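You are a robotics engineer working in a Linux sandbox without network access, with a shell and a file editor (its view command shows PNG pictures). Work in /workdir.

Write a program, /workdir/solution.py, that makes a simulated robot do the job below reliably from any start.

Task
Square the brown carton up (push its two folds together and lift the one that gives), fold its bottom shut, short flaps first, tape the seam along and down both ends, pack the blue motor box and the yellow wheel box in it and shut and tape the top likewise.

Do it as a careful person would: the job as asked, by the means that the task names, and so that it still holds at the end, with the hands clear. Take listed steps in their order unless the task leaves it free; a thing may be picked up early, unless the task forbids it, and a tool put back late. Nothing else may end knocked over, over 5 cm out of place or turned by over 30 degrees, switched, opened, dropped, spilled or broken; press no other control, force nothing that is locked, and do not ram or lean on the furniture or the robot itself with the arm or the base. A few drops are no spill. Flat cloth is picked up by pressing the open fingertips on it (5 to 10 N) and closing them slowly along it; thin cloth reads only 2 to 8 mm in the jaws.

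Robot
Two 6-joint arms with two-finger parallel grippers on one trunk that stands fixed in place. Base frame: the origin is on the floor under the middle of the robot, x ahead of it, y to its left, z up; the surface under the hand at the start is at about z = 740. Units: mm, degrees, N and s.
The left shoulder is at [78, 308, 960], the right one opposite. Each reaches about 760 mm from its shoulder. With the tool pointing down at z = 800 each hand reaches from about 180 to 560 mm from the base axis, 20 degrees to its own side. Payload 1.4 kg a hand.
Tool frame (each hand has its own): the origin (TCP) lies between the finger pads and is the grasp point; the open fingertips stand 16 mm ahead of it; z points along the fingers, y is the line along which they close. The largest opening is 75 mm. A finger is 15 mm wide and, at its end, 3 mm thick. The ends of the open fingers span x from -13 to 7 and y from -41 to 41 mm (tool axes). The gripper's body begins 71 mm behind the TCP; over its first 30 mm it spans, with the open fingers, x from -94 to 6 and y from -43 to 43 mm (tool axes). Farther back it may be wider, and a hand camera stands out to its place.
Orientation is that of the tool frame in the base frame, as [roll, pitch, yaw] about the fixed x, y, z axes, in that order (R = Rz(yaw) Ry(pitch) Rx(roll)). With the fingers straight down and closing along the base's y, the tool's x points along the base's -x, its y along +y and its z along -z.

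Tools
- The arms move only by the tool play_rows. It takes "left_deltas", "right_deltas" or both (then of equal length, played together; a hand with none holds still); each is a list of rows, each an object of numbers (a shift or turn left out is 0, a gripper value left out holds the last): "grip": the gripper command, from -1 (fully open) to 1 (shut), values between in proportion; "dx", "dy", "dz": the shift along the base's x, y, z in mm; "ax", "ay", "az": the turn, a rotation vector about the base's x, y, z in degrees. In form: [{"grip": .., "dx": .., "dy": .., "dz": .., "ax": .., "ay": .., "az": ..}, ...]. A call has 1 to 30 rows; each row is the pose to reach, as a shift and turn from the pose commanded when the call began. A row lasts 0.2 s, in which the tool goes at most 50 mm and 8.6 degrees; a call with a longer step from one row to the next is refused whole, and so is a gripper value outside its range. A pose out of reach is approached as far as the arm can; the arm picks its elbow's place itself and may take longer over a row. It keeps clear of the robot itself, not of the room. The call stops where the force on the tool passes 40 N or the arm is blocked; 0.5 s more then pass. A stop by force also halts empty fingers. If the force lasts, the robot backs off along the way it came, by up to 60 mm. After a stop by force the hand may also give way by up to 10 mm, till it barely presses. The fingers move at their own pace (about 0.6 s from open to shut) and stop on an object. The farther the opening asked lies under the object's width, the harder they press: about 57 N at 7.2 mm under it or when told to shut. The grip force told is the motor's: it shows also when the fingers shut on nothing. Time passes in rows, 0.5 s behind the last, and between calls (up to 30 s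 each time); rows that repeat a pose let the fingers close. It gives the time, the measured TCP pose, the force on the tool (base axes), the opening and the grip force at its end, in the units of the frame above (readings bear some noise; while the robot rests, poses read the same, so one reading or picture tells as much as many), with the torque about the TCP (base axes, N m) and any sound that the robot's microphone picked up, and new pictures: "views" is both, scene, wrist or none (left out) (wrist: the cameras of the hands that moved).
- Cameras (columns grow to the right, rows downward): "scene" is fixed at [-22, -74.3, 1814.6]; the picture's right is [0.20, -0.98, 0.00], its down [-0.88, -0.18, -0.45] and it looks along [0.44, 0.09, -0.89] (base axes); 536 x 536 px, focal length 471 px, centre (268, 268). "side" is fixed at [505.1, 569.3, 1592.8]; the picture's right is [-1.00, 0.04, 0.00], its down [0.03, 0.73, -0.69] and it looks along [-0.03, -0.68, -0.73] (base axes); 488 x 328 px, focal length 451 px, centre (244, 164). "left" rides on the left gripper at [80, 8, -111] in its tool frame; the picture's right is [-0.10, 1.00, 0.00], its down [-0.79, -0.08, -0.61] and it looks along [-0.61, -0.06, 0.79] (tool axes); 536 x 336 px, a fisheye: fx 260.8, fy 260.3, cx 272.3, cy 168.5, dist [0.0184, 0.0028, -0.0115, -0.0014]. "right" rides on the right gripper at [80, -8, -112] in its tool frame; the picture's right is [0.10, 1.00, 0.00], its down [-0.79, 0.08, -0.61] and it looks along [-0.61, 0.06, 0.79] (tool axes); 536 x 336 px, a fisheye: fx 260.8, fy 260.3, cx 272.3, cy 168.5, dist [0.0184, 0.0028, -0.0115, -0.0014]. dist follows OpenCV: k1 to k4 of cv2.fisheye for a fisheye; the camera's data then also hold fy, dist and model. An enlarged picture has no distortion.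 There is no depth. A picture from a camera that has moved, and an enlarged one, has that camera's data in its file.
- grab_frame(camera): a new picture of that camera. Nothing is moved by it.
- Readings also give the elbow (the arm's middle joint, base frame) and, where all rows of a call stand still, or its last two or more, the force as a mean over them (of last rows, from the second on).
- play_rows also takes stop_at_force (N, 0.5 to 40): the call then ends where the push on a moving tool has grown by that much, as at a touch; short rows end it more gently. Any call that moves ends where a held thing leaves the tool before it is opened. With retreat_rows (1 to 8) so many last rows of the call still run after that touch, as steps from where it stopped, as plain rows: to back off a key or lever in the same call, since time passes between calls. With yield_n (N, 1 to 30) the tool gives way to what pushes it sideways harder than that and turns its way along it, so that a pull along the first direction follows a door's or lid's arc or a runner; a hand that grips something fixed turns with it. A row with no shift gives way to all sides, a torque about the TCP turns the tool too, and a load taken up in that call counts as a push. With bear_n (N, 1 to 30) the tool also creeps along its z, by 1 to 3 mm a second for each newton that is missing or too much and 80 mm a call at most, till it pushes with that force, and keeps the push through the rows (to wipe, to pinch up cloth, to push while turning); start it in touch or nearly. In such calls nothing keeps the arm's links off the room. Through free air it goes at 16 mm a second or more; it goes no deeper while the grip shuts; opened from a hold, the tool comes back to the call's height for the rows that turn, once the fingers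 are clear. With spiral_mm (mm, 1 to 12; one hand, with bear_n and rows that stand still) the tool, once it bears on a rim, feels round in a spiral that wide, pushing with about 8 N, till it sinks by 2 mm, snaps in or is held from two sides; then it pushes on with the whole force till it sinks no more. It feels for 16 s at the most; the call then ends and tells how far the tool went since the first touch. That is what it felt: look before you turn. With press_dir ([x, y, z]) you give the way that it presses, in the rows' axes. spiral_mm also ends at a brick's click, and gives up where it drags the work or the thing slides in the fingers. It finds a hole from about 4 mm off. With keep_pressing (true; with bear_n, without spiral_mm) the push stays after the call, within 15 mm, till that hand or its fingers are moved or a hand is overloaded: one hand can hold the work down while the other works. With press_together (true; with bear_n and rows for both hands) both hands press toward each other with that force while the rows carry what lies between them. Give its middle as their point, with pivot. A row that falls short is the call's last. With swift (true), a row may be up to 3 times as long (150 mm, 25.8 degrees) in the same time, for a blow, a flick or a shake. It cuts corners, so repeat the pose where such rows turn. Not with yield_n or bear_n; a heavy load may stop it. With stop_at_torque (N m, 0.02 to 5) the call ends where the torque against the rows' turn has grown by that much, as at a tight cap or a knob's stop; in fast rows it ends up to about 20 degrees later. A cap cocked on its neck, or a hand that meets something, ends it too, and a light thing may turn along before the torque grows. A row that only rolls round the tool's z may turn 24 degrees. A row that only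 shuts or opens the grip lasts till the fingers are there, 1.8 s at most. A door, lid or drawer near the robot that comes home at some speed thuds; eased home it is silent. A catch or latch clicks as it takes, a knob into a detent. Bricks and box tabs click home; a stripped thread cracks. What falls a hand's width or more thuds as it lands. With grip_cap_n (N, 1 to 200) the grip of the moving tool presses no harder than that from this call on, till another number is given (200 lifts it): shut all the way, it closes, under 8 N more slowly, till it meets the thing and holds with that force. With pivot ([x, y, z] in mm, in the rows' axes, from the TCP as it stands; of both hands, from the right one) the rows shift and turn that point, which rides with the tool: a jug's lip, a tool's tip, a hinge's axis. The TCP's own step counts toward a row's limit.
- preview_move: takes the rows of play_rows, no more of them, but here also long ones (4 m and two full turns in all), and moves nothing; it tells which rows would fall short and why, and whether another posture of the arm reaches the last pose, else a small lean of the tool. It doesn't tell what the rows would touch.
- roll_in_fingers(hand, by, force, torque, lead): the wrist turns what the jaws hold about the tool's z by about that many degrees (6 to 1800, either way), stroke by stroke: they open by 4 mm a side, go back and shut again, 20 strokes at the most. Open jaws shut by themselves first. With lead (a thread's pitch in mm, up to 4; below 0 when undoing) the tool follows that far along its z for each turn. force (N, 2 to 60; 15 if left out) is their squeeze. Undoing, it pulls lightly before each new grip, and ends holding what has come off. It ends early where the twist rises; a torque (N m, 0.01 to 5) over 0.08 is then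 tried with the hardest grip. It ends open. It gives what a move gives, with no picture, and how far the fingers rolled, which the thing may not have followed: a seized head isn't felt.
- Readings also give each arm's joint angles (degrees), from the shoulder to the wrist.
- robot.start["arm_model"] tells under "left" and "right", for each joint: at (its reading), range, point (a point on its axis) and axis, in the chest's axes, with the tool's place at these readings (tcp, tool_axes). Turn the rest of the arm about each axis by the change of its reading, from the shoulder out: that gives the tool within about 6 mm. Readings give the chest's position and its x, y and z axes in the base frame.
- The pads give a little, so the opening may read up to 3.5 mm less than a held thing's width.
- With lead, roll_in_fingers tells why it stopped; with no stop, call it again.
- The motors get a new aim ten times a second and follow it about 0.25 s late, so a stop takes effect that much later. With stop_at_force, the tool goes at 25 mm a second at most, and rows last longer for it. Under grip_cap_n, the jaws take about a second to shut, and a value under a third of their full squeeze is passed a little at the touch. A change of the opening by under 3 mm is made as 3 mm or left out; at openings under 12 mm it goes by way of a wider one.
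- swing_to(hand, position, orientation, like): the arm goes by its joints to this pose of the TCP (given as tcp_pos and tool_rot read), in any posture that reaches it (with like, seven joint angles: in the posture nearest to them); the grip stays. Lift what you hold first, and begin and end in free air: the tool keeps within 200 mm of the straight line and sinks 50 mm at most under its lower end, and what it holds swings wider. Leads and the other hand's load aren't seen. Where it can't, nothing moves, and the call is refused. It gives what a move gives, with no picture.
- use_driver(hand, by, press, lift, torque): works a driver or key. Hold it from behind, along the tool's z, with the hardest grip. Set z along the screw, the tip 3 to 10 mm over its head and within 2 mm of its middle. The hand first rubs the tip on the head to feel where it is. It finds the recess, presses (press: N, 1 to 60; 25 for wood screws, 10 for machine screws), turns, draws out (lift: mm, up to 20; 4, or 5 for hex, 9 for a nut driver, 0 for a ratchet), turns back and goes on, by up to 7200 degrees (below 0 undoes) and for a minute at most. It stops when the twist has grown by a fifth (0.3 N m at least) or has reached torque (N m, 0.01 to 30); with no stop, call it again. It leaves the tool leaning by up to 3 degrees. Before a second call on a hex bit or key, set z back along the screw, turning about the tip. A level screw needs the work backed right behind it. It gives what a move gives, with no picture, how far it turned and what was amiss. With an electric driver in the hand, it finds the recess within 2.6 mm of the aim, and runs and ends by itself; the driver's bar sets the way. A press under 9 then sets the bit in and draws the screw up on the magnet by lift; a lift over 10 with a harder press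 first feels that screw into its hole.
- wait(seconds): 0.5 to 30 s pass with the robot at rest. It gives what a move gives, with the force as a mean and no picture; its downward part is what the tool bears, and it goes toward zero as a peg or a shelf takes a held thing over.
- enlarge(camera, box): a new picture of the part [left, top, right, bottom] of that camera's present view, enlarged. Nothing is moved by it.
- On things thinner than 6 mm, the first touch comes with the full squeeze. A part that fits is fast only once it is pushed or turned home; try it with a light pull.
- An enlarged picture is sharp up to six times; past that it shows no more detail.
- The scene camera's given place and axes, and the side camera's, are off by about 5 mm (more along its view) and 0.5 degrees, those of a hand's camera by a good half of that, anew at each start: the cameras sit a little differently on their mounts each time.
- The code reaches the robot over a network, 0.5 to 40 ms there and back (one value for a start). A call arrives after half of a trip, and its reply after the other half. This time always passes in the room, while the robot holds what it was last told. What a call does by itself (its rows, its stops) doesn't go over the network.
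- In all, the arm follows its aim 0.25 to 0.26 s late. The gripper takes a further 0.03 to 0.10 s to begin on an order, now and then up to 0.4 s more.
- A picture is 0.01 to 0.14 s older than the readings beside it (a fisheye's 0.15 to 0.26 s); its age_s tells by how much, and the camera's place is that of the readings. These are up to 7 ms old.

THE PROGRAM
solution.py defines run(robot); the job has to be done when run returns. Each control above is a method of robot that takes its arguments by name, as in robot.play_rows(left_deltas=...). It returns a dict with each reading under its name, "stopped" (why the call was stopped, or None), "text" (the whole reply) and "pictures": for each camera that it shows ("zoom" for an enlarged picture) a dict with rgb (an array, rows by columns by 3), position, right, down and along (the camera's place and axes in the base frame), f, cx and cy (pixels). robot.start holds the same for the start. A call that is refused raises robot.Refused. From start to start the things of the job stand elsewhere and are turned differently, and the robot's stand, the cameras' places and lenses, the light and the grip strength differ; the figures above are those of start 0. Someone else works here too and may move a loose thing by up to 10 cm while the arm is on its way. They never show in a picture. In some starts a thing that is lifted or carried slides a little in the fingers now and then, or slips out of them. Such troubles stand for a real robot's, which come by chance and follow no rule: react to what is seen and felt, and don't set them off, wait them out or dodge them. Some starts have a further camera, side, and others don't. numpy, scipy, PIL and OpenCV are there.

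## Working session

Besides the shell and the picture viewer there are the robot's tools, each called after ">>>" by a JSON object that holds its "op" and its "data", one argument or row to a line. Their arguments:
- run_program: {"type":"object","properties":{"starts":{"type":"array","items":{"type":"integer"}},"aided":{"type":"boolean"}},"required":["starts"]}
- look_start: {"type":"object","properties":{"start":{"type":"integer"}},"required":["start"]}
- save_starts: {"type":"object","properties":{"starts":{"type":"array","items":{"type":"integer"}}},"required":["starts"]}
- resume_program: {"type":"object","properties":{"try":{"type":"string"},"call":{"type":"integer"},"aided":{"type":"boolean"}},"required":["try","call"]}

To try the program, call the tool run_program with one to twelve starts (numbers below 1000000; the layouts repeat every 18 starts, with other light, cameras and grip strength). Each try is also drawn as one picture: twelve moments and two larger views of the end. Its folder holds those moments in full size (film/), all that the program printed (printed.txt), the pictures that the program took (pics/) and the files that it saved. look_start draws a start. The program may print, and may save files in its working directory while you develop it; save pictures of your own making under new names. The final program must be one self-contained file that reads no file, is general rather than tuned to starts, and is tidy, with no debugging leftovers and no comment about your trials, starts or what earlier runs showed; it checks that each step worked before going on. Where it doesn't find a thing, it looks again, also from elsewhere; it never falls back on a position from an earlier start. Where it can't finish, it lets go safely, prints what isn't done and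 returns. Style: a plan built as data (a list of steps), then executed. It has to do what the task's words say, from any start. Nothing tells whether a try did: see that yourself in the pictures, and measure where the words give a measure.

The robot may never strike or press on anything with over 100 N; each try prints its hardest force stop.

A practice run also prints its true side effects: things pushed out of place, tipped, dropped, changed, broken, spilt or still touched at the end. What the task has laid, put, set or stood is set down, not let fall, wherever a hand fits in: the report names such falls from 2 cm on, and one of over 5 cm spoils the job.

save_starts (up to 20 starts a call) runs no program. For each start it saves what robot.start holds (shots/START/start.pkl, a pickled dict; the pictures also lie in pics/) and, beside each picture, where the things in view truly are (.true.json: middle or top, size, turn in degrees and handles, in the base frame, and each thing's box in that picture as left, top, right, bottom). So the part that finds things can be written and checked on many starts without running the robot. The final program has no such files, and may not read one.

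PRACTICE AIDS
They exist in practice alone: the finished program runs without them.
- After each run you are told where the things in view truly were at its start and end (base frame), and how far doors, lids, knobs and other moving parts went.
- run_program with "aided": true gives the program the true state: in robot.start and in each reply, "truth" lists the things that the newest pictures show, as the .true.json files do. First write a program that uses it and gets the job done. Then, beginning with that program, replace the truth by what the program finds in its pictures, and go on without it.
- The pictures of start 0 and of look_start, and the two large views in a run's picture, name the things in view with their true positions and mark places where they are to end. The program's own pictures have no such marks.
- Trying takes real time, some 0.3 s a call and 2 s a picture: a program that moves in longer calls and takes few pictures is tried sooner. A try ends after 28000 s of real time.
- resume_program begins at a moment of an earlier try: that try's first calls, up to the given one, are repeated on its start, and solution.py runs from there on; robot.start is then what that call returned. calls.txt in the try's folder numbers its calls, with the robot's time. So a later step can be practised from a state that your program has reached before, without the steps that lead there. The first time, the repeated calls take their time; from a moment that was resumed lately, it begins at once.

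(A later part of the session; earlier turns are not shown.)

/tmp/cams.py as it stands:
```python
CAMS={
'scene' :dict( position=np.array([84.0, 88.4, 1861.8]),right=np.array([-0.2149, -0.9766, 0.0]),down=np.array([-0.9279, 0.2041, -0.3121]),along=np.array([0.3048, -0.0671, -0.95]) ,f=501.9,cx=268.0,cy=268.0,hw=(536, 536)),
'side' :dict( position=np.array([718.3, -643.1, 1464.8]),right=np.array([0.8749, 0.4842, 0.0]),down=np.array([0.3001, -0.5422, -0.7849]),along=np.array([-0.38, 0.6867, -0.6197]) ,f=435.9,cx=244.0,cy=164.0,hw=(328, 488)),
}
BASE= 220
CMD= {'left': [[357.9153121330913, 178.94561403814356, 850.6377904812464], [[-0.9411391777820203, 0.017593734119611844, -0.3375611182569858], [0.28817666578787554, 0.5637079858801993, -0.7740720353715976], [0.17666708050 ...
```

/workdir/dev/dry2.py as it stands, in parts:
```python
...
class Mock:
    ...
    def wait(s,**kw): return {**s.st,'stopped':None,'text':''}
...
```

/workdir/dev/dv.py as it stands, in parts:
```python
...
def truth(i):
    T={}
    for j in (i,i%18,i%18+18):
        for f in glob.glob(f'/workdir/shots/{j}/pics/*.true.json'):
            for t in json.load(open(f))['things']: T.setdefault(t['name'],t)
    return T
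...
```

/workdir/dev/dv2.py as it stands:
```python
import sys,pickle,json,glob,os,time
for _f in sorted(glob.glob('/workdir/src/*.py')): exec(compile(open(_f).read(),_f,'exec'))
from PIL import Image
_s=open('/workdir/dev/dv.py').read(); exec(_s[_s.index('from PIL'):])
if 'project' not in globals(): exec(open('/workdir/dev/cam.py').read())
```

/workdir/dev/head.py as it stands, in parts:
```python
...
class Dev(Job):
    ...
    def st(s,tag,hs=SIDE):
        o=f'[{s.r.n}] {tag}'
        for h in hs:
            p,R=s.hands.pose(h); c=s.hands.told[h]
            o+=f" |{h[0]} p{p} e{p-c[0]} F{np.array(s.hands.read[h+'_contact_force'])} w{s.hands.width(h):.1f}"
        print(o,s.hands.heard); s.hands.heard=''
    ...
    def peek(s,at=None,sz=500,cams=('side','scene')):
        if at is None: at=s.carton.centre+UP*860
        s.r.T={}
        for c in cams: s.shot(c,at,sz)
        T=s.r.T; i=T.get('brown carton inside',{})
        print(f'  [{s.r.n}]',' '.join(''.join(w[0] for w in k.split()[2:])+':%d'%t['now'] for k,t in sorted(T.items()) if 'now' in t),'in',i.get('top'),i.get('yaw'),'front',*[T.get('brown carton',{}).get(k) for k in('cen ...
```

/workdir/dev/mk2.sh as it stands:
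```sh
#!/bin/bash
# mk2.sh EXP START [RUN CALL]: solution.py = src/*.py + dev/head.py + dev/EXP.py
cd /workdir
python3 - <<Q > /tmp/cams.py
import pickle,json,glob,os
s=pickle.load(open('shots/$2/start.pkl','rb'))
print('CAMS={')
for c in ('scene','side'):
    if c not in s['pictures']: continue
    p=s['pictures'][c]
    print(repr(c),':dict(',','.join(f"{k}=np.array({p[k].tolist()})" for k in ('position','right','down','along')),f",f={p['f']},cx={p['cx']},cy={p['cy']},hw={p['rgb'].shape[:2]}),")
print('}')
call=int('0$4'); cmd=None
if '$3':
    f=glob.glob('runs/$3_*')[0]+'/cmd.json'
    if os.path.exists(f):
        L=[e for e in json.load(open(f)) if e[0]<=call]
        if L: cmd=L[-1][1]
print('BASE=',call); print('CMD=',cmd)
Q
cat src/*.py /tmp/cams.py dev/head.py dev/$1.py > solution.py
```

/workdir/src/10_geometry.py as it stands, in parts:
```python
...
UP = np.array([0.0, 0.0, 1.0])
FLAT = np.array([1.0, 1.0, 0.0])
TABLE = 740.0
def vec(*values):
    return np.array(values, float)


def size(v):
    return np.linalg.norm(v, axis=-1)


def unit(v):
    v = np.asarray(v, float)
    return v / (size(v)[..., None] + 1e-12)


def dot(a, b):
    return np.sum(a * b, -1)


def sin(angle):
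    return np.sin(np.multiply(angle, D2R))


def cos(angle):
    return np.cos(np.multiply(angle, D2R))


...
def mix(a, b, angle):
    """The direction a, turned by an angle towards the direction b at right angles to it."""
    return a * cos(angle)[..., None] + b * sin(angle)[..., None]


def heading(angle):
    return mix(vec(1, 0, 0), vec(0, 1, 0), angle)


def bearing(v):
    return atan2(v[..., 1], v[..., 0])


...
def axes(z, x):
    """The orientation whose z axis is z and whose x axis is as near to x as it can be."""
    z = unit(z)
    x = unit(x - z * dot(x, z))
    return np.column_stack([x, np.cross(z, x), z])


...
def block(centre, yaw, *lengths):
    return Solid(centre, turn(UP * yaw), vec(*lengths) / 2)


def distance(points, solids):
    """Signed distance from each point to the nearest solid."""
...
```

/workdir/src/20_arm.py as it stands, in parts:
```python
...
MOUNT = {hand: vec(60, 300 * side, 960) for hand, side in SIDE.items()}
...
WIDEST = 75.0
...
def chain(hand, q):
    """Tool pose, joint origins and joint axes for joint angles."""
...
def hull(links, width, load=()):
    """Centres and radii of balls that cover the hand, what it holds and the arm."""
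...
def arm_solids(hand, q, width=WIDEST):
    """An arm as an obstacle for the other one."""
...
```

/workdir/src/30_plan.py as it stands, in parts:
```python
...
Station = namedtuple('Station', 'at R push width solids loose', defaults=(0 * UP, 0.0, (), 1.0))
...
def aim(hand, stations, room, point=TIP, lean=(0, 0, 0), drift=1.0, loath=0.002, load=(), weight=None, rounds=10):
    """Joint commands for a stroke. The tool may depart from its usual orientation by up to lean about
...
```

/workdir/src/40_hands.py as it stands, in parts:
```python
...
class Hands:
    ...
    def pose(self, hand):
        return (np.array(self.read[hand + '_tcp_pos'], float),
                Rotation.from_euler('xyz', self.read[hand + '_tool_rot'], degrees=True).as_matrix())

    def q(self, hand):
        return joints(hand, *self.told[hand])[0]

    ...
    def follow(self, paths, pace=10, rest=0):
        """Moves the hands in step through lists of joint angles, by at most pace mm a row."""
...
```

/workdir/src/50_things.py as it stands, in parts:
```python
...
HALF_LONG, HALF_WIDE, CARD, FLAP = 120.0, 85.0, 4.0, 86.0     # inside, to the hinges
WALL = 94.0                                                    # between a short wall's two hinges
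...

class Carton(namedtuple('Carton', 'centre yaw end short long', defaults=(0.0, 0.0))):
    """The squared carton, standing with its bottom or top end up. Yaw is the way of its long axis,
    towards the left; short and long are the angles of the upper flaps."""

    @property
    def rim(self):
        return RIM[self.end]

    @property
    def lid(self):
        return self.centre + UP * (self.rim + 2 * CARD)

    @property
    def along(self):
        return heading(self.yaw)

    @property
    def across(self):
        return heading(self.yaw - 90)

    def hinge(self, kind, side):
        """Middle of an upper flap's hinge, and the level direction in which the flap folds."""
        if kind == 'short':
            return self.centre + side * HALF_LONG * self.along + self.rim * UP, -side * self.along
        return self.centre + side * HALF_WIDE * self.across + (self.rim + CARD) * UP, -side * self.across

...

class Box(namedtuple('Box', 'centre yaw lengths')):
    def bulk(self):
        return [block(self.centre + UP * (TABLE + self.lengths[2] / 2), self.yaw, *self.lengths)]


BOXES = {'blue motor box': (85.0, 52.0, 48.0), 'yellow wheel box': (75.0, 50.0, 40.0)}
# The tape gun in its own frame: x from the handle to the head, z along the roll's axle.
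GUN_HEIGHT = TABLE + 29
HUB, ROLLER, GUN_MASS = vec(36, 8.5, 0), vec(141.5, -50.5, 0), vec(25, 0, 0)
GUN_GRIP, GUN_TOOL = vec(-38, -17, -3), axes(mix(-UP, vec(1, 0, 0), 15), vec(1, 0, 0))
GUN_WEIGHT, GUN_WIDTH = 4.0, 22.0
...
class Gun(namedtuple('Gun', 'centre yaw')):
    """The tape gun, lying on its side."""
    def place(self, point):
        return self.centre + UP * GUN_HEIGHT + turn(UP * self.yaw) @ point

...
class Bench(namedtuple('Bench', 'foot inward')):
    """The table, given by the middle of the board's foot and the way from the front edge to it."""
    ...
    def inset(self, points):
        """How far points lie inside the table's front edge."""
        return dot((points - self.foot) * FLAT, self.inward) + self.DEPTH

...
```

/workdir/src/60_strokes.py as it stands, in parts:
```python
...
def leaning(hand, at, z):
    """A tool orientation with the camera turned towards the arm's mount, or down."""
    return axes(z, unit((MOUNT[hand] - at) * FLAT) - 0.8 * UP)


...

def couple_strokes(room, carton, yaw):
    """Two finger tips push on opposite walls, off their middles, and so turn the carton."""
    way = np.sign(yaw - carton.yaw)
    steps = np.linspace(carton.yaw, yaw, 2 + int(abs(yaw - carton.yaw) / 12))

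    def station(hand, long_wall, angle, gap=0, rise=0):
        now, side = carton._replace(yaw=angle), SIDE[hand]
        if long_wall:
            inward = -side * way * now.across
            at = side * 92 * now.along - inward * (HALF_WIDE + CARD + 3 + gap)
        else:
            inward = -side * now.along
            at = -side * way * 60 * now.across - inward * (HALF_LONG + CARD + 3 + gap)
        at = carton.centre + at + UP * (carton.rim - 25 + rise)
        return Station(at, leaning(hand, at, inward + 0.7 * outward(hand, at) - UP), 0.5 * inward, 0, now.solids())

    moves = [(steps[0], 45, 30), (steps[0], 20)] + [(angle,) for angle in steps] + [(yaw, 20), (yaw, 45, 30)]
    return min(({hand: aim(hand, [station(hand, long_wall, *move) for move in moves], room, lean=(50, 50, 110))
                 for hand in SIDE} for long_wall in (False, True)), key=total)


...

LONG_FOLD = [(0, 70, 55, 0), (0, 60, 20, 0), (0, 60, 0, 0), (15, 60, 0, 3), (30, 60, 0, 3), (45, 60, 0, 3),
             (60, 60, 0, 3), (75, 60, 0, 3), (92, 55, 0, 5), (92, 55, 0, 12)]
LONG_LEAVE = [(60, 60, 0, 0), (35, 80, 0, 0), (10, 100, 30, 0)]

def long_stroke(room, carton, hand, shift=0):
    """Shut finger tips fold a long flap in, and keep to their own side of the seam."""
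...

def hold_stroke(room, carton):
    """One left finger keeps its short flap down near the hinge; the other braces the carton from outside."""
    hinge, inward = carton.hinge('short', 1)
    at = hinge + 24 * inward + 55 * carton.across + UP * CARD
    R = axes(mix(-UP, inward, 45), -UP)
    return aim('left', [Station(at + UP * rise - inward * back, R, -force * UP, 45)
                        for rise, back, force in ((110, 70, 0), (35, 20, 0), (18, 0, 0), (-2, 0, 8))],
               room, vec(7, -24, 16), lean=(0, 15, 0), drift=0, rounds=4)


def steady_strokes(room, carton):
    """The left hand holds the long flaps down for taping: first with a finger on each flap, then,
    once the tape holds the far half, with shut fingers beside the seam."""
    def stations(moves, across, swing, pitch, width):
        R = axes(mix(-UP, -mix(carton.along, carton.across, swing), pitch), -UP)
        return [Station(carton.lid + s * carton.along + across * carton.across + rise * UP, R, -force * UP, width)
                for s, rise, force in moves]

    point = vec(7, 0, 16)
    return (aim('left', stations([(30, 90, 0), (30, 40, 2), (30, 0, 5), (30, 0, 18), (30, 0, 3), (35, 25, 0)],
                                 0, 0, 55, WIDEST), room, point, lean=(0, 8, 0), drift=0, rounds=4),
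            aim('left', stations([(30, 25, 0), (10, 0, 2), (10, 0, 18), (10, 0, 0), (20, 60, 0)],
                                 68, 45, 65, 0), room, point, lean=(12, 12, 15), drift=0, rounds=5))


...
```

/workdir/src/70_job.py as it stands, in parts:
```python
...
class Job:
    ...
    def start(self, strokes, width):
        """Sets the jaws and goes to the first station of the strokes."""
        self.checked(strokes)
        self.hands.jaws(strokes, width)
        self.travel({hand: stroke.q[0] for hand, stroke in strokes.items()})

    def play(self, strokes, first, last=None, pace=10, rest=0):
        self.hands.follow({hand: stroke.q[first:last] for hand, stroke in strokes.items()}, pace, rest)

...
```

View /workdir/v/a.png

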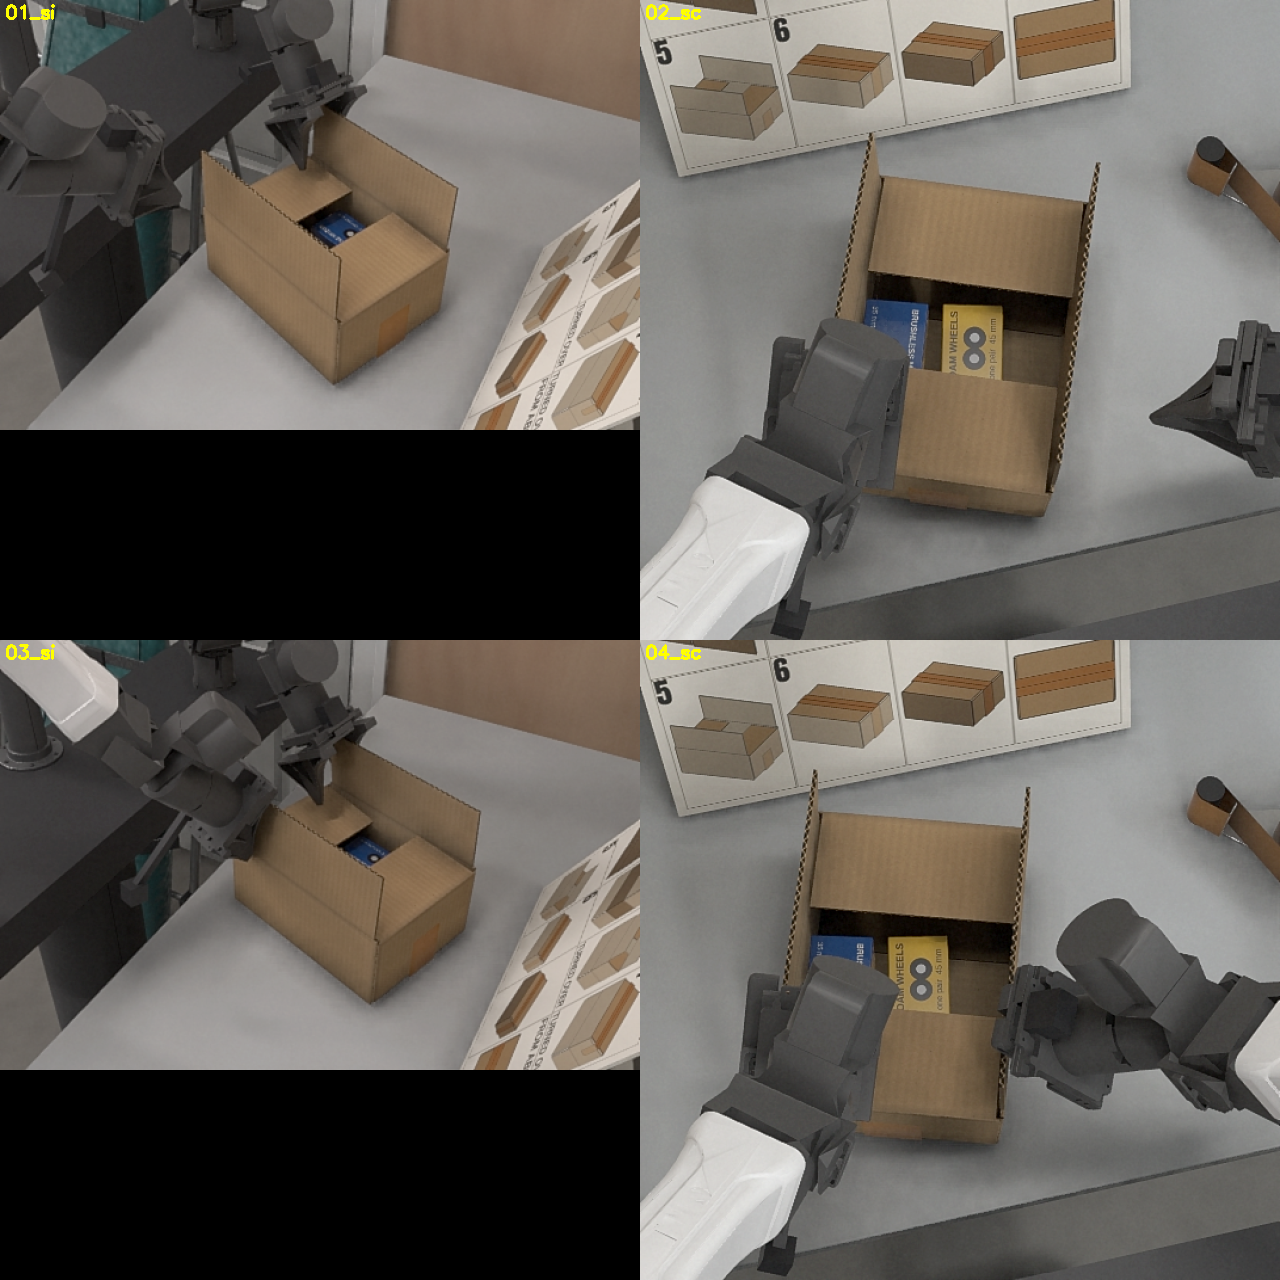

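```bash
cd /workdir; python3 - <<'E'
p='src/60_strokes.py'; s=open(p).read()
a=s.index('def hold_stroke'); b=s.index('def steady_strokes')
s=s[:a]+'''def hold_stroke(room, carton):
    """One left finger keeps its short flap down near the hinge, while the other one braces the carton
    against the push of the right hand."""
    hinge, inward = carton.hinge('short', 1)
    at = hinge + 26 * inward + (HALF_WIDE + CARD) * carton.across + UP * CARD
    moves = [(110, 70, 18, 0, 0), (35, 20, 18, 0, 0), (18, 0, 15, 0, 0), (-2, 0, 15, 8, 0)] \\
        + [(-2, 0, min(gap, 15), 8, force * cos(angle)) for angle, _, gap, force in LONG_FOLD[1:]]
    return aim('left', [Station(at + UP * rise - inward * back + carton.across * gap, axes(mix(-UP, inward, 45), -UP),
                                -down * UP - brace * carton.across, 50) for rise, back, gap, down, brace in moves],
               room, vec(7, 25, 16), lean=(0, 15, 0), drift=0, rounds=4)


'''+s[b:]
a=s.index('LONG_FOLD = '); b=s.index('LONG_LEAVE = ')
s=s[:a]+'''LONG_FOLD = [(0, 70, 55, 0), (0, 64, 20, 0), (0, 64, 0, 0), (8, 65, 0, 4), (20, 67, 0, 4.5), (33, 68, 0, 4.5),
             (46, 66, 0, 4.5), (60, 63, 0, 4.5), (75, 60, 0, 4.5), (91, 55, 0, 6), (91, 55, 0, 15)]
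'''+s[b:]
open(p,'w').write(s)
E
cat > dev/f4.py <<'E'
def run(robot):
    j=Dev(robot); H=j.hands
    j.bench=Bench(vec(683,0,0),vec(1,0,0)); c=j.carton=Carton(vec(407,1,0),159,'top',68); j.gun=Gun(vec(480,-388,0),88)
    room=j.room(); n=len(LONG_FOLD)
    hold={'left':hold_stroke(room,c)}; R={'right':long_stroke(room,c,'right',80)}; L={'left':long_stroke(room,c,'left',60)}
    j.start(hold,50); j.start(R,0); j.play(hold,1,4,pace=8); j.st('hold')
    for a,b in((1,3),(3,5),(5,7),(7,n)):
        H.follow({'left':hold['left'].q[3+a:3+b],'right':R['right'].q[a:b]},6); j.st('right'); j.peek(cams=['scene'])
    H.follow({'left':hold['left'].q[2::-1]},15); j.start(L,0)
    j.play(L,1,5,pace=6); j.st('left'); j.peek(cams=['scene'])
    j.play(L,5,n-1,pace=6); j.st('left'); j.peek(cams=['scene'])
    H.wait(10); j.play({**L,**R},n,pace=15); j.peek(cams=['scene'])
E
bash dev/mk2.sh f4 9 048 220; python3 dev/dry2.py
```

```text
   margins {'left': (33, 2)}
   route 45
   margins {'right': (12, 4)}
   route 47
   margins {'left': (13, 3)}
   route 46
dry ok 1 s
```

>>> {"op": "resume_program", "data": {
  "try": "048_start9",
  "call": 220,
  "aided": true
}}

```text
start 9: the program ran to its end; ended at 512 s after 23 calls; force stops 0; side effects: none; picture: runs/051_start9/film.png
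truly, at the start (base frame, mm): blue motor box middle [545.0, 365.0, 764.0], turned -132.0 degrees; brown carton inside top [385.0, 85.0, 828.0], turned -90.0 degrees; yellow wheel box middle [311.0, 380.0, 760.0], turned 75.0 degrees; red tape gun middle [454.0, -346.0, 769.0], turned 10.0 degrees; brown carton right bottom flap middle [340.0, -120.0, 745.0], turned to -0.0 degrees (shut 90.0, open 0.0); brown carton right wall middle [430.0, -120.0, 745.0], turned to 2.0 degrees (shut 90.0, open 0.0); brown carton back bottom flap middle [336.0, -85.0, 752.0], turned to 0.0 degrees (shut 90.0, open 0.0); brown carton back wall middle [430.0, -85.0, 752.0], turned to 178.0 degrees (shut 90.0, open 0.0); brown carton right top flap middle [520.0, -120.0, 745.0], turned to -0.0 degrees (shut 90.0, open 0.0); brown carton back top flap middle [524.0, -85.0, 752.0], turned to 0.0 degrees (shut 90.0, open 0.0)
truly, at the end (base frame, mm): brown carton middle [440.0, 81.0, 792.0], turned -21.0 degrees; blue motor box middle [418.0, 57.0, 770.0], turned 162.0 degrees; brown carton inside top [408.0, 1.0, 748.0], turned -21.0 degrees; yellow wheel box middle [409.0, -9.0, 765.0], turned -14.0 degrees; brown carton front top flap middle [427.0, 49.0, 869.0], turned to 52.6 degrees (shut 90.0, open 0.0); brown carton back top flap middle [391.0, -49.0, 869.0], turned to 53.4 degrees (shut 90.0, open 0.0); brown carton left top flap middle [336.0, 29.0, 841.0], turned to 88.0 degrees (shut 90.0, open 0.0); brown carton back wall middle [378.0, -81.0, 792.0], turned to 90.7 degrees (shut 90.0, open 0.0); brown carton left wall middle [295.0, 44.0, 792.0], turned to 89.3 degrees (shut 90.0, open 0.0); brown carton right top flap middle [482.0, -29.0, 841.0], turned to 88.0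 degrees (shut 90.0, open 0.0); brown carton front bottom flap middle [424.0, 41.0, 742.0], turned to 90.0 degrees (shut 90.0, open 0.0); brown carton left bottom flap middle [336.0, 29.0, 745.0], turned to 89.8 degrees (shut 90.0, open 0.0); brown carton right wall middle [522.0, -44.0, 792.0], turned to 89.3 degrees (shut 90.0, open 0.0); brown carton right bottom flap middle [482.0, -29.0, 745.0], turned to 89.8 degrees (shut 90.0, open 0.0); leaflet middle [729.0, 0.0, 873.0], turned -90.0 degrees; red tape gun middle [480.0, -388.0, 769.0], turned 88.0 degrees
truly, parts that move: brown carton right bottom flap turns from 90 (shut) to 0 (open) degrees: -0 at the start, -0 to 89.8 on the way, 89.8 at the end; brown carton right wall turns from 90 (shut) to 0 (open) degrees: 2 at the start, 2 to 89.3 on the way, 89.3 at the end; brown carton back bottom flap turns from 90 (shut) to 0 (open) degrees: 0 at the start, 0 to 90 on the way, 90 at the end; brown carton back wall turns from 90 (shut) to 0 (open) degrees: 178 at the start, 90.7 to 178 on the way, 90.7 at the end; brown carton right top flap turns from 90 (shut) to 0 (open) degrees: -0 at the start, -0 to 90 on the way, 88 at the end; brown carton back top flap turns from 90 (shut) to 0 (open) degrees: 0 at the start, 0 to 90.3 on the way, 53.4 at the end; brown carton front top flap turns from 90 (shut) to 0 (open) degrees: -0.9 at the start, -0.9 to 90.3 on the way, 52.6 at the end; brown carton left top flap turns from 90 (shut) to 0 (open) degrees: 68 at the start, 68 to 92.1 on the way, 88 at the end
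337.  112.9 854. ] e[ 7.5 -3.7  7.7] F[-3.9  1.7 17.9] w50.4 |r p[ 278.  -119.   921.8] e[ 0.9 -0.9  3.2] F[ 0.9 -0.3 -0.1] w0.0 
[226] right |l p[336.2 108.3 853.3] e[11.6  5.3  7. ] F[-6.   7.3 16.4] w50.4 |r p[296.2 -67.1 915.1] e[-0.6 -0.9  1.5] F[-2.3 -2.   0.2] w0.0 
  [227] bbf:90 btf:1 bw:90 fbf:90 ftf:3 lbf:89 ltf:92 lw:89 rbf:89 rtf:86 rw:89 in [408.0, 0.0, 748.0] -21.0 front [439.0, 81.0, 792.0] 90 ('b', [418.0, 57.0, 770.0], 162.0) ('y', [409.0, -10.0, 765.0], -14.0)
[228] right |l p[332.   97.4 853.6] e[9.5 7.  4.9] F[-1.7  3.2 12.5] w50.7 |r p[304.6 -44.9 915.9] e[-2.7 -4.2 -3.8] F[ 1.6 -1.1  0.8] w0.0 
  [229] bbf:90 btf:17 bw:90 fbf:90 ftf:8 lbf:89 ltf:89 lw:89 rbf:89 rtf:86 rw:89 in [408.0, 0.0, 748.0] -21.0 front [439.0, 81.0, 792.0] 90 ('b', [418.0, 57.0, 770.0], 162.0) ('y', [409.0, -10.0, 765.0], -14.0)
[230] right |l p[332.2  97.7 853.6] e[9.1 4.1 5.6] F[-3.7  3.6 12.4] w50.7 |r p[312.2 -20.1 901.6] e[-0.6 -1.1  2.3] F[-3.6 -6.2  4.5] w0.0 
  [231] bbf:90 btf:42 bw:90 fbf:90 ftf:8 lbf:89 ltf:89 lw:89 rbf:89 rtf:87 rw:89 in [408.0, 0.0, 748.0] -21.0 front [439.0, 81.0, 792.0] 90 ('b', [418.0, 56.0, 770.0], 162.0) ('y', [409.0, -10.0, 765.0], -14.0)
[232] right |l p[333.6  99.9 853.4] e[ 8.9 -3.9  7.2] F[-4.8  1.7 12.8] w50.4 |r p[317.6  -6.9 855.4] e[28.8 32.4 33.9] F[ 0.4  0.1 14.9] w0.0 
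  [233] bbf:90 btf:90 bw:90 fbf:90 ftf:8 lbf:89 ltf:90 lw:89 rbf:89 rtf:90 rw:89 in [408.0, 0.0, 748.0] -21.0 front [439.0, 81.0, 792.0] 90 ('b', [418.0, 56.0, 770.0], 162.0) ('y', [409.0, -10.0, 765.0], -14.0)
   margins {'left': (13, 3)}
   route 46
[237] left |l p[380.9  96.9 912.7] e[ 8.1  5.7 -5.3] F[7.6 7.4 2.4] w0.0 |r p[317.9  -6.7 855.5] e[29.1 32.6 34. ] F[ 0.   0.  15.1] w0.0 
  [238] bbf:90 btf:90 bw:90 fbf:90 ftf:18 lbf:89 ltf:90 lw:89 rbf:89 rtf:90 rw:89 in [408.0, 0.0, 748.0] -21.0 front [439.0, 81.0, 792.0] 90 ('b', [418.0, 56.0, 770.0], 162.0) ('y', [409.0, -10.0, 765.0], -14.0)
[239] left |l p[365.8  58.5 859.7] e[ 3.9 -5.5  9.5] F[ 3.5  4.7 15.5] w0.0 |r p[317.8  -6.7 855.4] e[29.  32.6 33.9] F[ 0.2  0.1 14.4] w0.0 
  [240] bbf:90 btf:90 bw:90 fbf:90 ftf:90 lbf:89 ltf:90 lw:89 rbf:89 rtf:90 rw:89 in [408.0, 0.0, 748.0] -21.0 front [439.0, 81.0, 792.0] 90 ('b', [418.0, 56.0, 770.0], 162.0) ('y', [409.0, -10.0, 765.0], -14.0)
  [243] bbf:90 btf:53 bw:90 fbf:90 ftf:52 lbf:89 ltf:88 lw:89 rbf:89 rtf:88 rw:89 in [408.0, 1.0, 748.0] -21.0 front [440.0, 81.0, 792.0] 90 ('b', [418.0, 57.0, 770.0], 162.0) ('y', [409.0, -9.0, 765.0], -14.0)
```

```bash
cd /workdir
tail -25 runs/012*/solution.py; cut -c1-260 runs/012*/printed.txt; cut -c1-200 runs/025*/printed.txt; cut -c1-250 runs/032*/printed.txt
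```

```text
def run(robot):
    x=X(robot)
    def look(): x.shot('scene','s',at=(430,50,800),size=600); x.angles()
    def low(p,R): return np.array(p,float)-R@vec(0,-37.5,16),R
    x.go('a',left=((430,240,900),down(180),1),right=((430,-190,900),down(180),-1),quiet=True)
    RL=down(180,35,-90); RR=down(180,22,90)
    cx,yl=430,205; yr=yl-410
    x.go('b',left=tipat((cx,yl+14,765),RL),right=low((cx,yr-14,765),RR),quiet=True)
    x.go('t',left=tipat((cx,yl+14,735),RL),right=low((cx,yr-14,735),RR),v=6,quiet=True)
    tl,tr=x.pose('left')[0],x.pose('right')[0]
    pl,pr=tl+(0,0,2),tr+(0,0,9.5)
    x.go('u',left=(pl+(0,0,.7),RL),right=(pr+(0,0,.7),RR),quiet=True)
    x.go('in',left=(pl+(0,-20,.7),RL),right=(pr+(0,20,.7),RR),v=4,quiet=True)
    x.go('push',left=[(pl+(0,-28,1),RL),(pl+(0,-48,1),RL)],right=[(pr+(0,30,20),RR),(pr+(0,54,25),RR)],v=5)
    look()
    def cor(a,dy=0,dz=0): return low((430,-35-170*math.cos(a*D2R)+dy,744+170*math.sin(a*D2R)+dz),RR)
    x.go('arc',left=(pl+(0,-25,0),RL),right=cor(25,20,0),v=8); look()
    for a,dy,dz in ((45,5,-5),(65,-3,-15),(85,-5,-26),(102,-3,-30)):
        x.go('arc%d'%a,right=cor(a,dy,dz),v=8)
    look()
    x.go('press',right=cor(102,-3,-40),v=4)
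    x.go('lout',left=[(pl+(0,50,10),RL),((400,400,930),down(180))],quiet=True); look()
    for a in (120,135,150):
        x.go('arc%d'%a,right=cor(a,-3-0.6*(a-102),-40),v=8); look()
    x.go('up',right=[cor(a,-3-0.6*(a-102),-40+(150-a)) for a in (135,120,105,90)],v=10); look()
push |l p[426.8 205.5 756. ] e[-2.3 26.6 -2.6] r[ 6.6  0.5 -0.4] F[ 1.2 21.4 18.4] w0.0 |r p[ 428.1 -167.6  793.5] e[ -1.6 -31.3  -8.9] r[-8.3 -0.5  1.3] F[ -2.9 -11.9  -0.3] w75.0
    bbf:0 btf:0 bw:177 fbf:0 ftf:0 lbf:0 ltf:0 lw:2 rbf:0 rtf:0 rw:2 []
arc |l p[428.2 210.4 756.7] e[-0.9  8.5 -0.9] r[2.5 0.3 0.2] F[1.9 4.6 3.7] w0.0 |r p[ 427.3 -164.3  836.7] e[ -2.7 -24.   -8. ] r[-6.9 -0.2  0.9] F[ 0.4 -6.9 -0.8] w75.0
    bbf:0 btf:0 bw:177 fbf:0 ftf:0 lbf:0 ltf:0 lw:2 rbf:0 rtf:0 rw:2 []
arc45 |r p[ 427.4 -146.7  880.4] e[ -2.6 -25.3  -7.7] r[-7.4  0.1  0.7] F[-3.4 -7.8 -0.1] w75.0
arc65 |r p[426.6 -97.5 910.3] e[ -3.4 -16.4  -1.7] r[-4.4  0.2  0.4] F[-3.7 -7.4  6.4] w75.0
arc85 |r p[425.3 -60.6 923. ] e[ -4.7 -34.6   6.8] r[-8.5 -0.5  0.4] F[  5.2 -13.6  28. ] w75.0
arc102 |r p[428.1  31.5 914.4] e[-1.9  5.4  5.2] r[ 1.9  0.9 -0.8] F[-6.5 -3.1  2.2] w74.7
    bbf:0 btf:0 bw:54 fbf:0 ftf:0 lbf:0 ltf:2 lw:125 rbf:0 rtf:0 rw:125 [('brown carton', [425.0, 26.0, 742.0], -93.0, 0)]
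press |r p[427.6  29.4 903.3] e[-2.4  3.3  4.1] r[ 1.4  0.8 -0.6] F[4.3 2.9 2.8] w75.0
    bbf:0 btf:0 bw:47 fbf:0 ftf:0 lbf:0 ltf:1 lw:132 rbf:0 rtf:0 rw:132 [('brown carton', [422.0, 8.0, 742.0], -93.0, 0)]
arc120 |r p[428.3  57.  891.4] e[-1.7 -8.  11.3] r[-1.2  0.3 -0.5] F[-3.6 -9.8 15.5] w75.0
    bbf:0 btf:0 bw:45 fbf:0 ftf:0 lbf:0 ltf:1 lw:135 rbf:0 rtf:0 rw:135 [('brown carton', [422.0, 28.0, 742.0], -93.0, 0)]
arc135 |r p[422.4  53.  885.8] e[ -7.6 -38.2  32.7] r[-5.8  1.3 -0.5] F[-0.2 -3.3  7.8] w75.0 STOP row 5 (right hand): passed its limit at 45 N (the readings are from af stops so far: 1, the hardest at 45 N
    bbf:0 btf:0 bw:45 fbf:0 ftf:0 lbf:0 ltf:1 lw:135 rbf:0 rtf:0 rw:135 [('brown carton', [421.0, 28.0, 742.0], -93.0, 0)]
arc150 |r p[415.5  48.9 879.7] e[-14.5 -60.3  61.8] r[-8.1  3.1 -0.6] F[-1.6 -2.7  7.5] w75.0 STOP row 7 (right hand): passed its limit at 47 N (the readings are from af stops so far: 2, the hardest at 47 N
    bbf:0 btf:0 bw:45 fbf:0 ftf:0 lbf:0 ltf:1 lw:135 rbf:0 rtf:0 rw:135 [('brown carton', [420.0, 28.0, 742.0], -93.0, 0)]
up |r p[433.9   5.  957.5] e[ 3.9  7.  -5.4] r[ 1.1 -0.5 -0.2] F[5.9 2.5 0.7] w75.0 stops so far: 2, the hardest at 47 N
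    bbf:0 btf:0 bw:86 fbf:0 ftf:0 lbf:0 ltf:1 lw:93 rbf:0 rtf:0 rw:93 []
b |l p[391.6 226.8 830.8] e[ 0.6  0.3 -0.7] r[ 0.4 -0.1 -0.1] F[-2.6 -2.5  2.6] w0.0 |r p[390.9 -81.1 834.1] e[-1.2  1.4  1.7] r[ 0.3 -0.4  0.2] F[-0.7 -0.8  2.5] w0.0 stops so far: 2, the hardest at 
c |l p[391.4 210.5 829.4] e[ 1.4  3.7 -3.2] r[ 1.1 -1.1  0.3] F[ 2.3  8.1 -4. ] w0.0 |r p[390.9 -65.4 832.5] e[-0.7 -2.4 -0.6] r[ 0.1  0.  -0. ] F[-3.8 -8.4  3.7] w0.0 stops so far: 2, the hardest at 
    bbf:0 btf:0 bw:88 fbf:0 ftf:0 lbf:0 ltf:1 lw:91 rbf:0 rtf:0 rw:91 [('brown carton', [430.0, 67.0, 742.0], -91.0, 0)]
d |l p[403.  159.9 952.9] e[ 3.1  2.9 -4.1] r[ 0.9 -0.2  0.8] F[ 0.4  3.1 -3.4] w0.0 |r p[ 401.7 -114.4  954.9] e[ 0.6 -1.4 -3.1] r[-0.6 -0.2 -0.4] F[-1.3 -2.5 -1.9] w0.0 stops so far: 2, the hardest 
    bbf:0 btf:0 bw:74 fbf:0 ftf:0 lbf:0 ltf:1 lw:106 rbf:0 rtf:0 rw:106 [('brown carton', [313.0, 2.0, 906.0], -95.0, 89)]
d |l p[439.3 148.3 920.1] e[-0.5  1.6  6.2] r[-1.6 -0.4 -0.7] F[1.7 5.8 2.7] w0.0 |r p[ 441.1 -125.8  919.1] e[ 0.2 -3.2  4. ] r[ 1.4 -0.   0.4] F[-2.8 -5.   3.1] w0.0 stops so far: 2, the hardest at 
    bbf:0 btf:0 bw:74 fbf:0 ftf:0 lbf:0 ltf:1 lw:105 rbf:0 rtf:0 rw:105 [('brown carton', [351.0, -9.0, 876.0], -94.0, 90)]
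g |l p[441.9 177.2 913.6] e[ 0.9 -1.3  0.1] r[ 0.2 -0.1 -0.1] F[-3.4 -2.4  1.7] w0.0 |r p[ 440.7 -153.8  913.6] e[-1.4  0.7 -0.8] r[ 0.4 -0.2  0.2] F[-3.9  2.9  1. ] w0.0 stops so far: 2, the hardest 
a |l p[ 330.   298.9 1000. ] e[ 0.  -1.1  0. ] r[-0.2 -0.2 -0.2] F[3.8 0.5 1.7] w0.0 |r p[ 329.5 -259.9  999.1] e[-0.5  0.1 -0.9] r[0.2 0.1 0.3] F[ 0.1 -0.8 -0.8] w0.0 stops so far: 2, the hardest at 
    bbf:0 btf:0 bw:77 fbf:0 ftf:0 lbf:0 ltf:1 lw:102 rbf:0 rtf:0 rw:102 [('brown carton', [350.0, -5.0, 876.0], -93.0, 90)]
b |r p[ 489.8 -330.1  826.4] e[1.8 0.9 1.4] r[ 0.3 -0.3  0. ] F[-0.3 -0.3  1.6] w48.9 stops so far: 2, the hardest at 47 N
c |r p[ 488.5 -330.5  809.3] e[0.5 0.5 6.3] r[ 0.2 -0.2 -0.1] F[ 4.4 -1.   6.7] w48.9 stops so far: 2, the hardest at 47 N
grip |r p[ 487.2 -331.4  808.9] e[-0.8 -0.4  5.9] r[ 0.2  0.1 -0.1] F[-4.3  0.3  6.2] w27.0 stops so far: 2, the hardest at 47 N
u |r p[ 488.  -331.7  810.4] e[ 0.  -0.7  1.4] r[ 0.1  0.  -0.1] F[-4.3  0.6 -3.1] w27.0 stops so far: 2, the hardest at 47 N
t |r p[ 466.8 -351.4  810.7] e[-1.2 -0.4  1.7] r[ 0.3  0.5 -0.9] F[ 3.6 -0.3 -1. ] w27.0 stops so far: 2, the hardest at 47 N
{'name': 'red tape gun', 'centre': [449.0, -385.0, 769.0], 'size': [307.0, 125.0, 58.0], 'yaw': 49.0, 'tilt': 0, 'foot_top_z': [740.0, 798.0], 'handles': [[400.0, -467.0, 769.0]]}
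t |r p[ 467.1 -350.6  810.7] e[-0.9  0.4  1.7] r[ 0.6  0.7 -0.5] F[ 1.1  0.1 -2.7] w27.0 stops so far: 2, the hardest at 47 N
grip |r p[ 467.4 -350.8  810.9] e[-0.6  0.2  1.9] r[ 0.2  0.5 -0.2] F[-4.1 -0.1 -0.8] w49.2 stops so far: 2, the hardest at 47 N
t |r p[ 468.1 -350.5  881.6] e[0.1 0.5 1.6] r[ 0.2  0.4 -0.1] F[-3.8  0.2 -0.9] w49.2 stops so far: 2, the hardest at 47 N
{'name': 'red tape gun', 'centre': [475.0, -389.0, 769.0], 'size': [307.0, 125.0, 58.0], 'yaw': 90.0, 'tilt': 0, 'foot_top_z': [740.0, 798.0], 'handles': [[491.0, -482.0, 769.0]]}
```

```bash
cd /workdir; python3 - <<'E'
p='src/50_things.py'; s=open(p).read()
s=s.replace('''class Carton(namedtuple('Carton', 'centre yaw end short long', defaults=(0.0, 0.0))):
    """The squared carton, standing with its bottom or top end up. Yaw is the way of its long axis,
    towards the left; short and long are the angles of the upper flaps."""
''','''class Placed:
    """A thing with a centre on the floor plan and a yaw, which is the way of its long axis."""

    @property
    def along(self):
        return heading(self.yaw)

    @property
    def across(self):
        return heading(self.yaw - 90)

    def at(self, along=0.0, across=0.0, height=0.0):
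        return self.centre + along * self.along + across * self.across + (TABLE + height) * UP


class Sleeve(namedtuple('Sleeve', 'centre yaw angle'), Placed):
    """The carton lying on a long wall, whose middle is the centre. Its long axis points to the left;
    the short walls stand at an angle, 2 when it is flat and 90 when it is square."""
    BREADTH = 2 * FLAP + WALL + 2 * CARD

    def corner(self, end, raised):
        """A crease: end is 1 for the left one and -1 for the right one."""
        return self.at(end * HALF_LONG, 0, CARD) + raised * 2 * HALF_WIDE * mix(-self.along, UP, self.angle)

    def bulk(self):
        lean, height = 2 * HALF_WIDE * cos(self.angle), 2 * HALF_WIDE * sin(self.angle) + 2 * CARD
        return [block(self.at(-lean / 2, 0, height / 2), self.yaw,
                      2 * (HALF_LONG + CARD) + abs(lean), self.BREADTH, height)]


class Carton(namedtuple('Carton', 'centre yaw end short long', defaults=(0.0, 0.0)), Placed):
    """The squared carton, standing with its bottom or top end up. Its long axis points to the left;
    short and long are the angles of the upper flaps."""
''')
s=s.replace('''    @property
    def along(self):
        return heading(self.yaw)

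    @property
    def across(self):
        return heading(self.yaw - 90)

    def hinge''','''    def hinge''')
s=s.replace("class Box(namedtuple('Box', 'centre yaw lengths')):","class Box(namedtuple('Box', 'centre yaw lengths'), Placed):")
open(p,'w').write(s)

p='src/20_arm.py'; s=open(p).read()
s=s.rstrip('\n')+'''


def apart(left, right):
    """The least clearance between the arms, for lists of (joint angles, opening) played in step."""
    balls = [hull(chain('left', q), width) for q, width in left]
    return min((distance(centres, arm_solids('right', *other)) - radii).min()
               for (centres, radii), other in zip(balls, right))


'''
open(p,'w').write(s)

p='src/60_strokes.py'; s=open(p).read()
a=s.index('def couple_strokes')
s=s[:a]+'''def slide_stroke(room, hand, poses, spot):
    """Shut finger tips press on a spot of the flat carton and take it along through its poses."""
    points = [pose.at(*spot, 2 * CARD) for pose in poses]
    drag = 3 * unit(points[-1] - points[0])
    moves = [(points[0] + 60 * UP, 0 * UP), (points[0] + 14 * UP, 0 * UP), (points[0], -7 * UP)] \\
        + [(point, drag - 7 * UP) for point in points[1:]] + [(points[-1], -4 * UP), (points[-1] + 50 * UP, 0 * UP)]
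    return aim(hand, [Station(at, leaning(hand, at, -UP), push) for at, push in moves], room, vec(2, 0, 16),
               lean=(14, 14, 110), rounds=5)


def anvil_stroke(room, flat, force=15):
    """The shut left fingers stand on the table and stop the left fold."""
    R = axes(mix(-UP, -flat.along, 35), -flat.across)
    moves = [(25, 60, 0, 0), (16, 20, 0, 0), (16, 0, 0, 3), (3, 0, 0, 3), (3, 0, force, 5), (3, 0, 3, 3),
             (30, 6, 0, 0), (70, 60, 0, 0)]
    return aim('left', [Station(flat.at(HALF_LONG + gap, 0, rise), R, -push * flat.along - down * UP)
                        for gap, rise, push, down in moves], room[:-1], vec(2, 0, 14), lean=(0, 45, 20), drift=0, rounds=6)


# Angle of the short walls, how far the finger is inside the arc of the fold, force along the arc.
RAISING = [(15, 0, 3), (30, 0, 2), (45, 4, 2), (65, 10, 2), (85, 20, 2), (102, 28, 2), (118, 30, 2), (131, 30, 3)]


def raise_stroke(room, flat, force=15):
    """The edge of the right hand's outer pad pushes the right fold, lifts it and carries it over."""
    R = axes(mix(-UP, flat.along, 22), -flat.across)
    fold = flat.corner(-1, 1) * FLAT + TABLE * UP
    stations = [Station(fold - gap * flat.along + rise * UP, R, push * flat.along - down * UP, WIDEST)
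                for gap, rise, push, down in ((25, 60, 0, 0), (14, 20, 0, 0), (14, 0, 0, 3), (14, 11, 0, 0),
                                              (0, 11, 1, 0), (0, 20, force, -0.5))]
    for angle, inside, push in RAISING:
        at = flat._replace(angle=angle).corner(-1, 1) - inside * UP
        stations.append(Station(at, R, push * flat.along, WIDEST))
    stations += [Station(flat._replace(angle=angle).corner(-1, 1) + rise * UP - gap * flat.along, R, width=WIDEST)
                 for angle, gap, rise in ((110, 5, -20), (92, 15, 0), (90, 30, 40))]
    return aim('right', stations, room[:-1], vec(2, -WIDEST / 2, 16), lean=(0, 30, 12), drift=1, rounds=6)


'''+s[a:]
s=s.rstrip('\n')+'''


def drag_stroke(room, gun, goal):
    """The right hand takes the lying gun by the boss of its roll and drags it to another place."""
    count = 2 + int(max(abs(goal.yaw - gun.yaw) / 15, size(goal.centre - gun.centre) / 60))
    path = [(gun.place(HUB) * (1 - u) + goal.place(HUB) * u, gun.yaw * (1 - u) + goal.yaw * u)
            for u in np.linspace(0, 1, count)]
    moves = [(path[0], 70, 50), (path[0], 18, 50), (path[0], -4, 50)] + [(pose, 1, 27) for pose in path] \\
        + [(path[-1], 70, 50)]
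    middle, midway = path[count // 2]
    facing = bearing(MOUNT['right'] - middle)
    return aim('right', [Station(hub * FLAT + UP * (BOSS + rise), axes(-UP, heading(facing + yaw - midway)), width=width)
                         for (hub, yaw), rise, width in moves], room, 0 * UP, lean=(0, 0, 110), drift=0, rounds=6)


'''
open(p,'w').write(s)
p='src/50_things.py'; s=open(p).read()
s=s.replace("GUN_HEIGHT = TABLE + 29\n","GUN_HEIGHT = TABLE + 29\nBOSS = TABLE + 69                                              # height of the TCP on the roll's boss\n")
open(p,'w').write(s)
E
cat >> dev/dv2.py <<'E'
def layout(i):
    T=truth(i); ins=T['brown carton inside']; yaw=ins['yaw']%180
    for n,off in (('brown carton',0),('brown carton left wall',-35),('brown carton back wall',170),('brown carton right wall',205)):
        if n in T: c=vec(*T[n]['centre'][:2],0)+heading(yaw)*off; break
    B={0:(669,-372,-132),1:(668,-528,-132),2:(543,-440,-136),3:(679,-20,-90),4:(595,-90,-88),5:(586,-445,-135),6:(657,-480,-135),7:(779,0,-90),8:(551,-480,-135),9:(729,0,-90),10:(480,-409,-135),11:(498,-383,-135),12:(480,-409,-135),13:(697,55,-90),14:(445,-445,-135),15:(621,-409,-135),16:(657,-445,-135),17:(705,20,-90)}[i%18]
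    inward=heading(B[2]+90); bench=Bench(vec(B[0],B[1],0)-46*inward,inward)
    g=T.get('red tape gun',{'centre':[225,-590],'yaw':-32}); gun=Gun(vec(*g['centre'][:2],0),g['yaw'])
    boxes={k:Box(vec(*T[k]['centre'][:2],0),T[k]['yaw'],BOXES[k]) for k in BOXES}
    return bench,Sleeve(c,yaw,2),gun,boxes
E
cat > /tmp/t.py <<'E'
exec(open('/workdir/dev/dv2.py').read())
for i in range(18):
    b,f,g,bx=layout(i)
    mid=f.at(-85)
    print(i,'inset0',round(b.inset(vec(430,10,0))),'flat',mid[:2],f.yaw,'inset',round(b.inset(mid)),'lat',round(dot(mid-b.foot,np.cross(UP,b.inward))),'hub',g.place(HUB)[:2],round(b.inset(g.place(HUB))),[ (round(b.inset(x.centre)),round(size((x.centre-MOUNT['left'])*FLAT)),round(size((x.centre-MOUNT['right'])*FLAT))) for x in bx.values()])
E
python3 /tmp/t.py
```

```text
0 inset0 13 flat [ 449.9 -230. ] 44.0 inset 188 lat -41 hub [ 218.9 -507.8] 202 [(210, 688, 669), (86, 575, 654)]
1 inset0 -91 flat [ 450.1 -326.2] 48.0 inset 149 lat 4 hub [ 260.  -601.9] 192 [(122, 688, 602), (82, 683, 722)]
2 inset0 44 flat [ 282.  -265.2] 47.0 inset 139 lat -66 hub [ 137.6 -546.6] 241 [(228, 679, 651), (78, 503, 476)]
3 inset0 197 flat [355.3  11.6] 71.0 inset 122 lat 32 hub [ 430.4 -334.6] 197 [(285, 458, 746), (37, 231, 728)]
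4 inset0 285 flat [293.2 -76.2] 113.0 inset 145 lat 24 hub [ 404.7 -397.8] 245 [(274, 352, 746), (174, 262, 584)]
5 inset0 14 flat [ 374.9 -233.1] 45.0 inset 147 lat 1 hub [ 181.4 -508.7] 205 [(165, 667, 704), (311, 775, 652)]
6 inset0 -61 flat [ 445.9 -304.1] 45.0 inset 172 lat -25 hub [ 252.4 -579.7] 230 [(225, 764, 644), (71, 619, 608)]
7 inset0 97 flat [506.4 -13.7] 94.0 inset 173 lat -14 hub [ 533.  -347.4] 200 [(251, 528, 849), (40, 316, 716)]
8 inset0 14 flat [ 339.9 -269.1] 45.0 inset 148 lat 0 hub [ 146.4 -543.7] 205 [(221, 690, 625), (179, 633, 508)]
9 inset0 147 flat [430.   0.] 90.0 inset 147 lat 0 hub [ 488.  -331.4] 205 [(262, 489, 823), (28, 263, 725)]
10 inset0 114 flat [ 268.9 -198.1] 45.0 inset 148 lat 0 hub [  75.4 -473.7] 206 [(312, 679, 613), (33, 395, 511)]
11 inset0 120 flat [ 230.4 -179.1] 50.0 inset 113 lat -45 hub [  61.8 -462.5] 194 [(178, 535, 540), (73, 433, 534)]
12 inset0 114 flat [ 268.9 -198.1] 45.0 inset 148 lat 0 hub [  75.4 -473.7] 206 [(200, 589, 642), (227, 590, 559)]
13 inset0 179 flat [362.8  36.8] 98.0 inset 112 lat -18 hub [ 505.1 -338.8] 254 [(85, 303, 776), (328, 520, 822)]
14 inset0 114 flat [ 232.9 -233.1] 45.0 inset 146 lat 0 hub [  40.4 -508.7] 205 [(196, 550, 459), (184, 562, 599)]
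15 inset0 15 flat [ 410.1 -197.9] 45.0 inset 148 lat 0 hub [ 216.4 -473.7] 206 [(271, 764, 735), (9, 515, 654)]
16 inset0 -36 flat [ 442.8 -127.3] 61.0 inset 70 lat 73 hub [ 284.9 -455. ] 190 [(230, 756, 683), (101, 673, 743)]
17 inset0 171 flat [352.   15.1] 88.0 inset 93 lat -5 hub [ 581.4 -329.4] 322 [(273, 473, 735), (297, 519, 902)]
```

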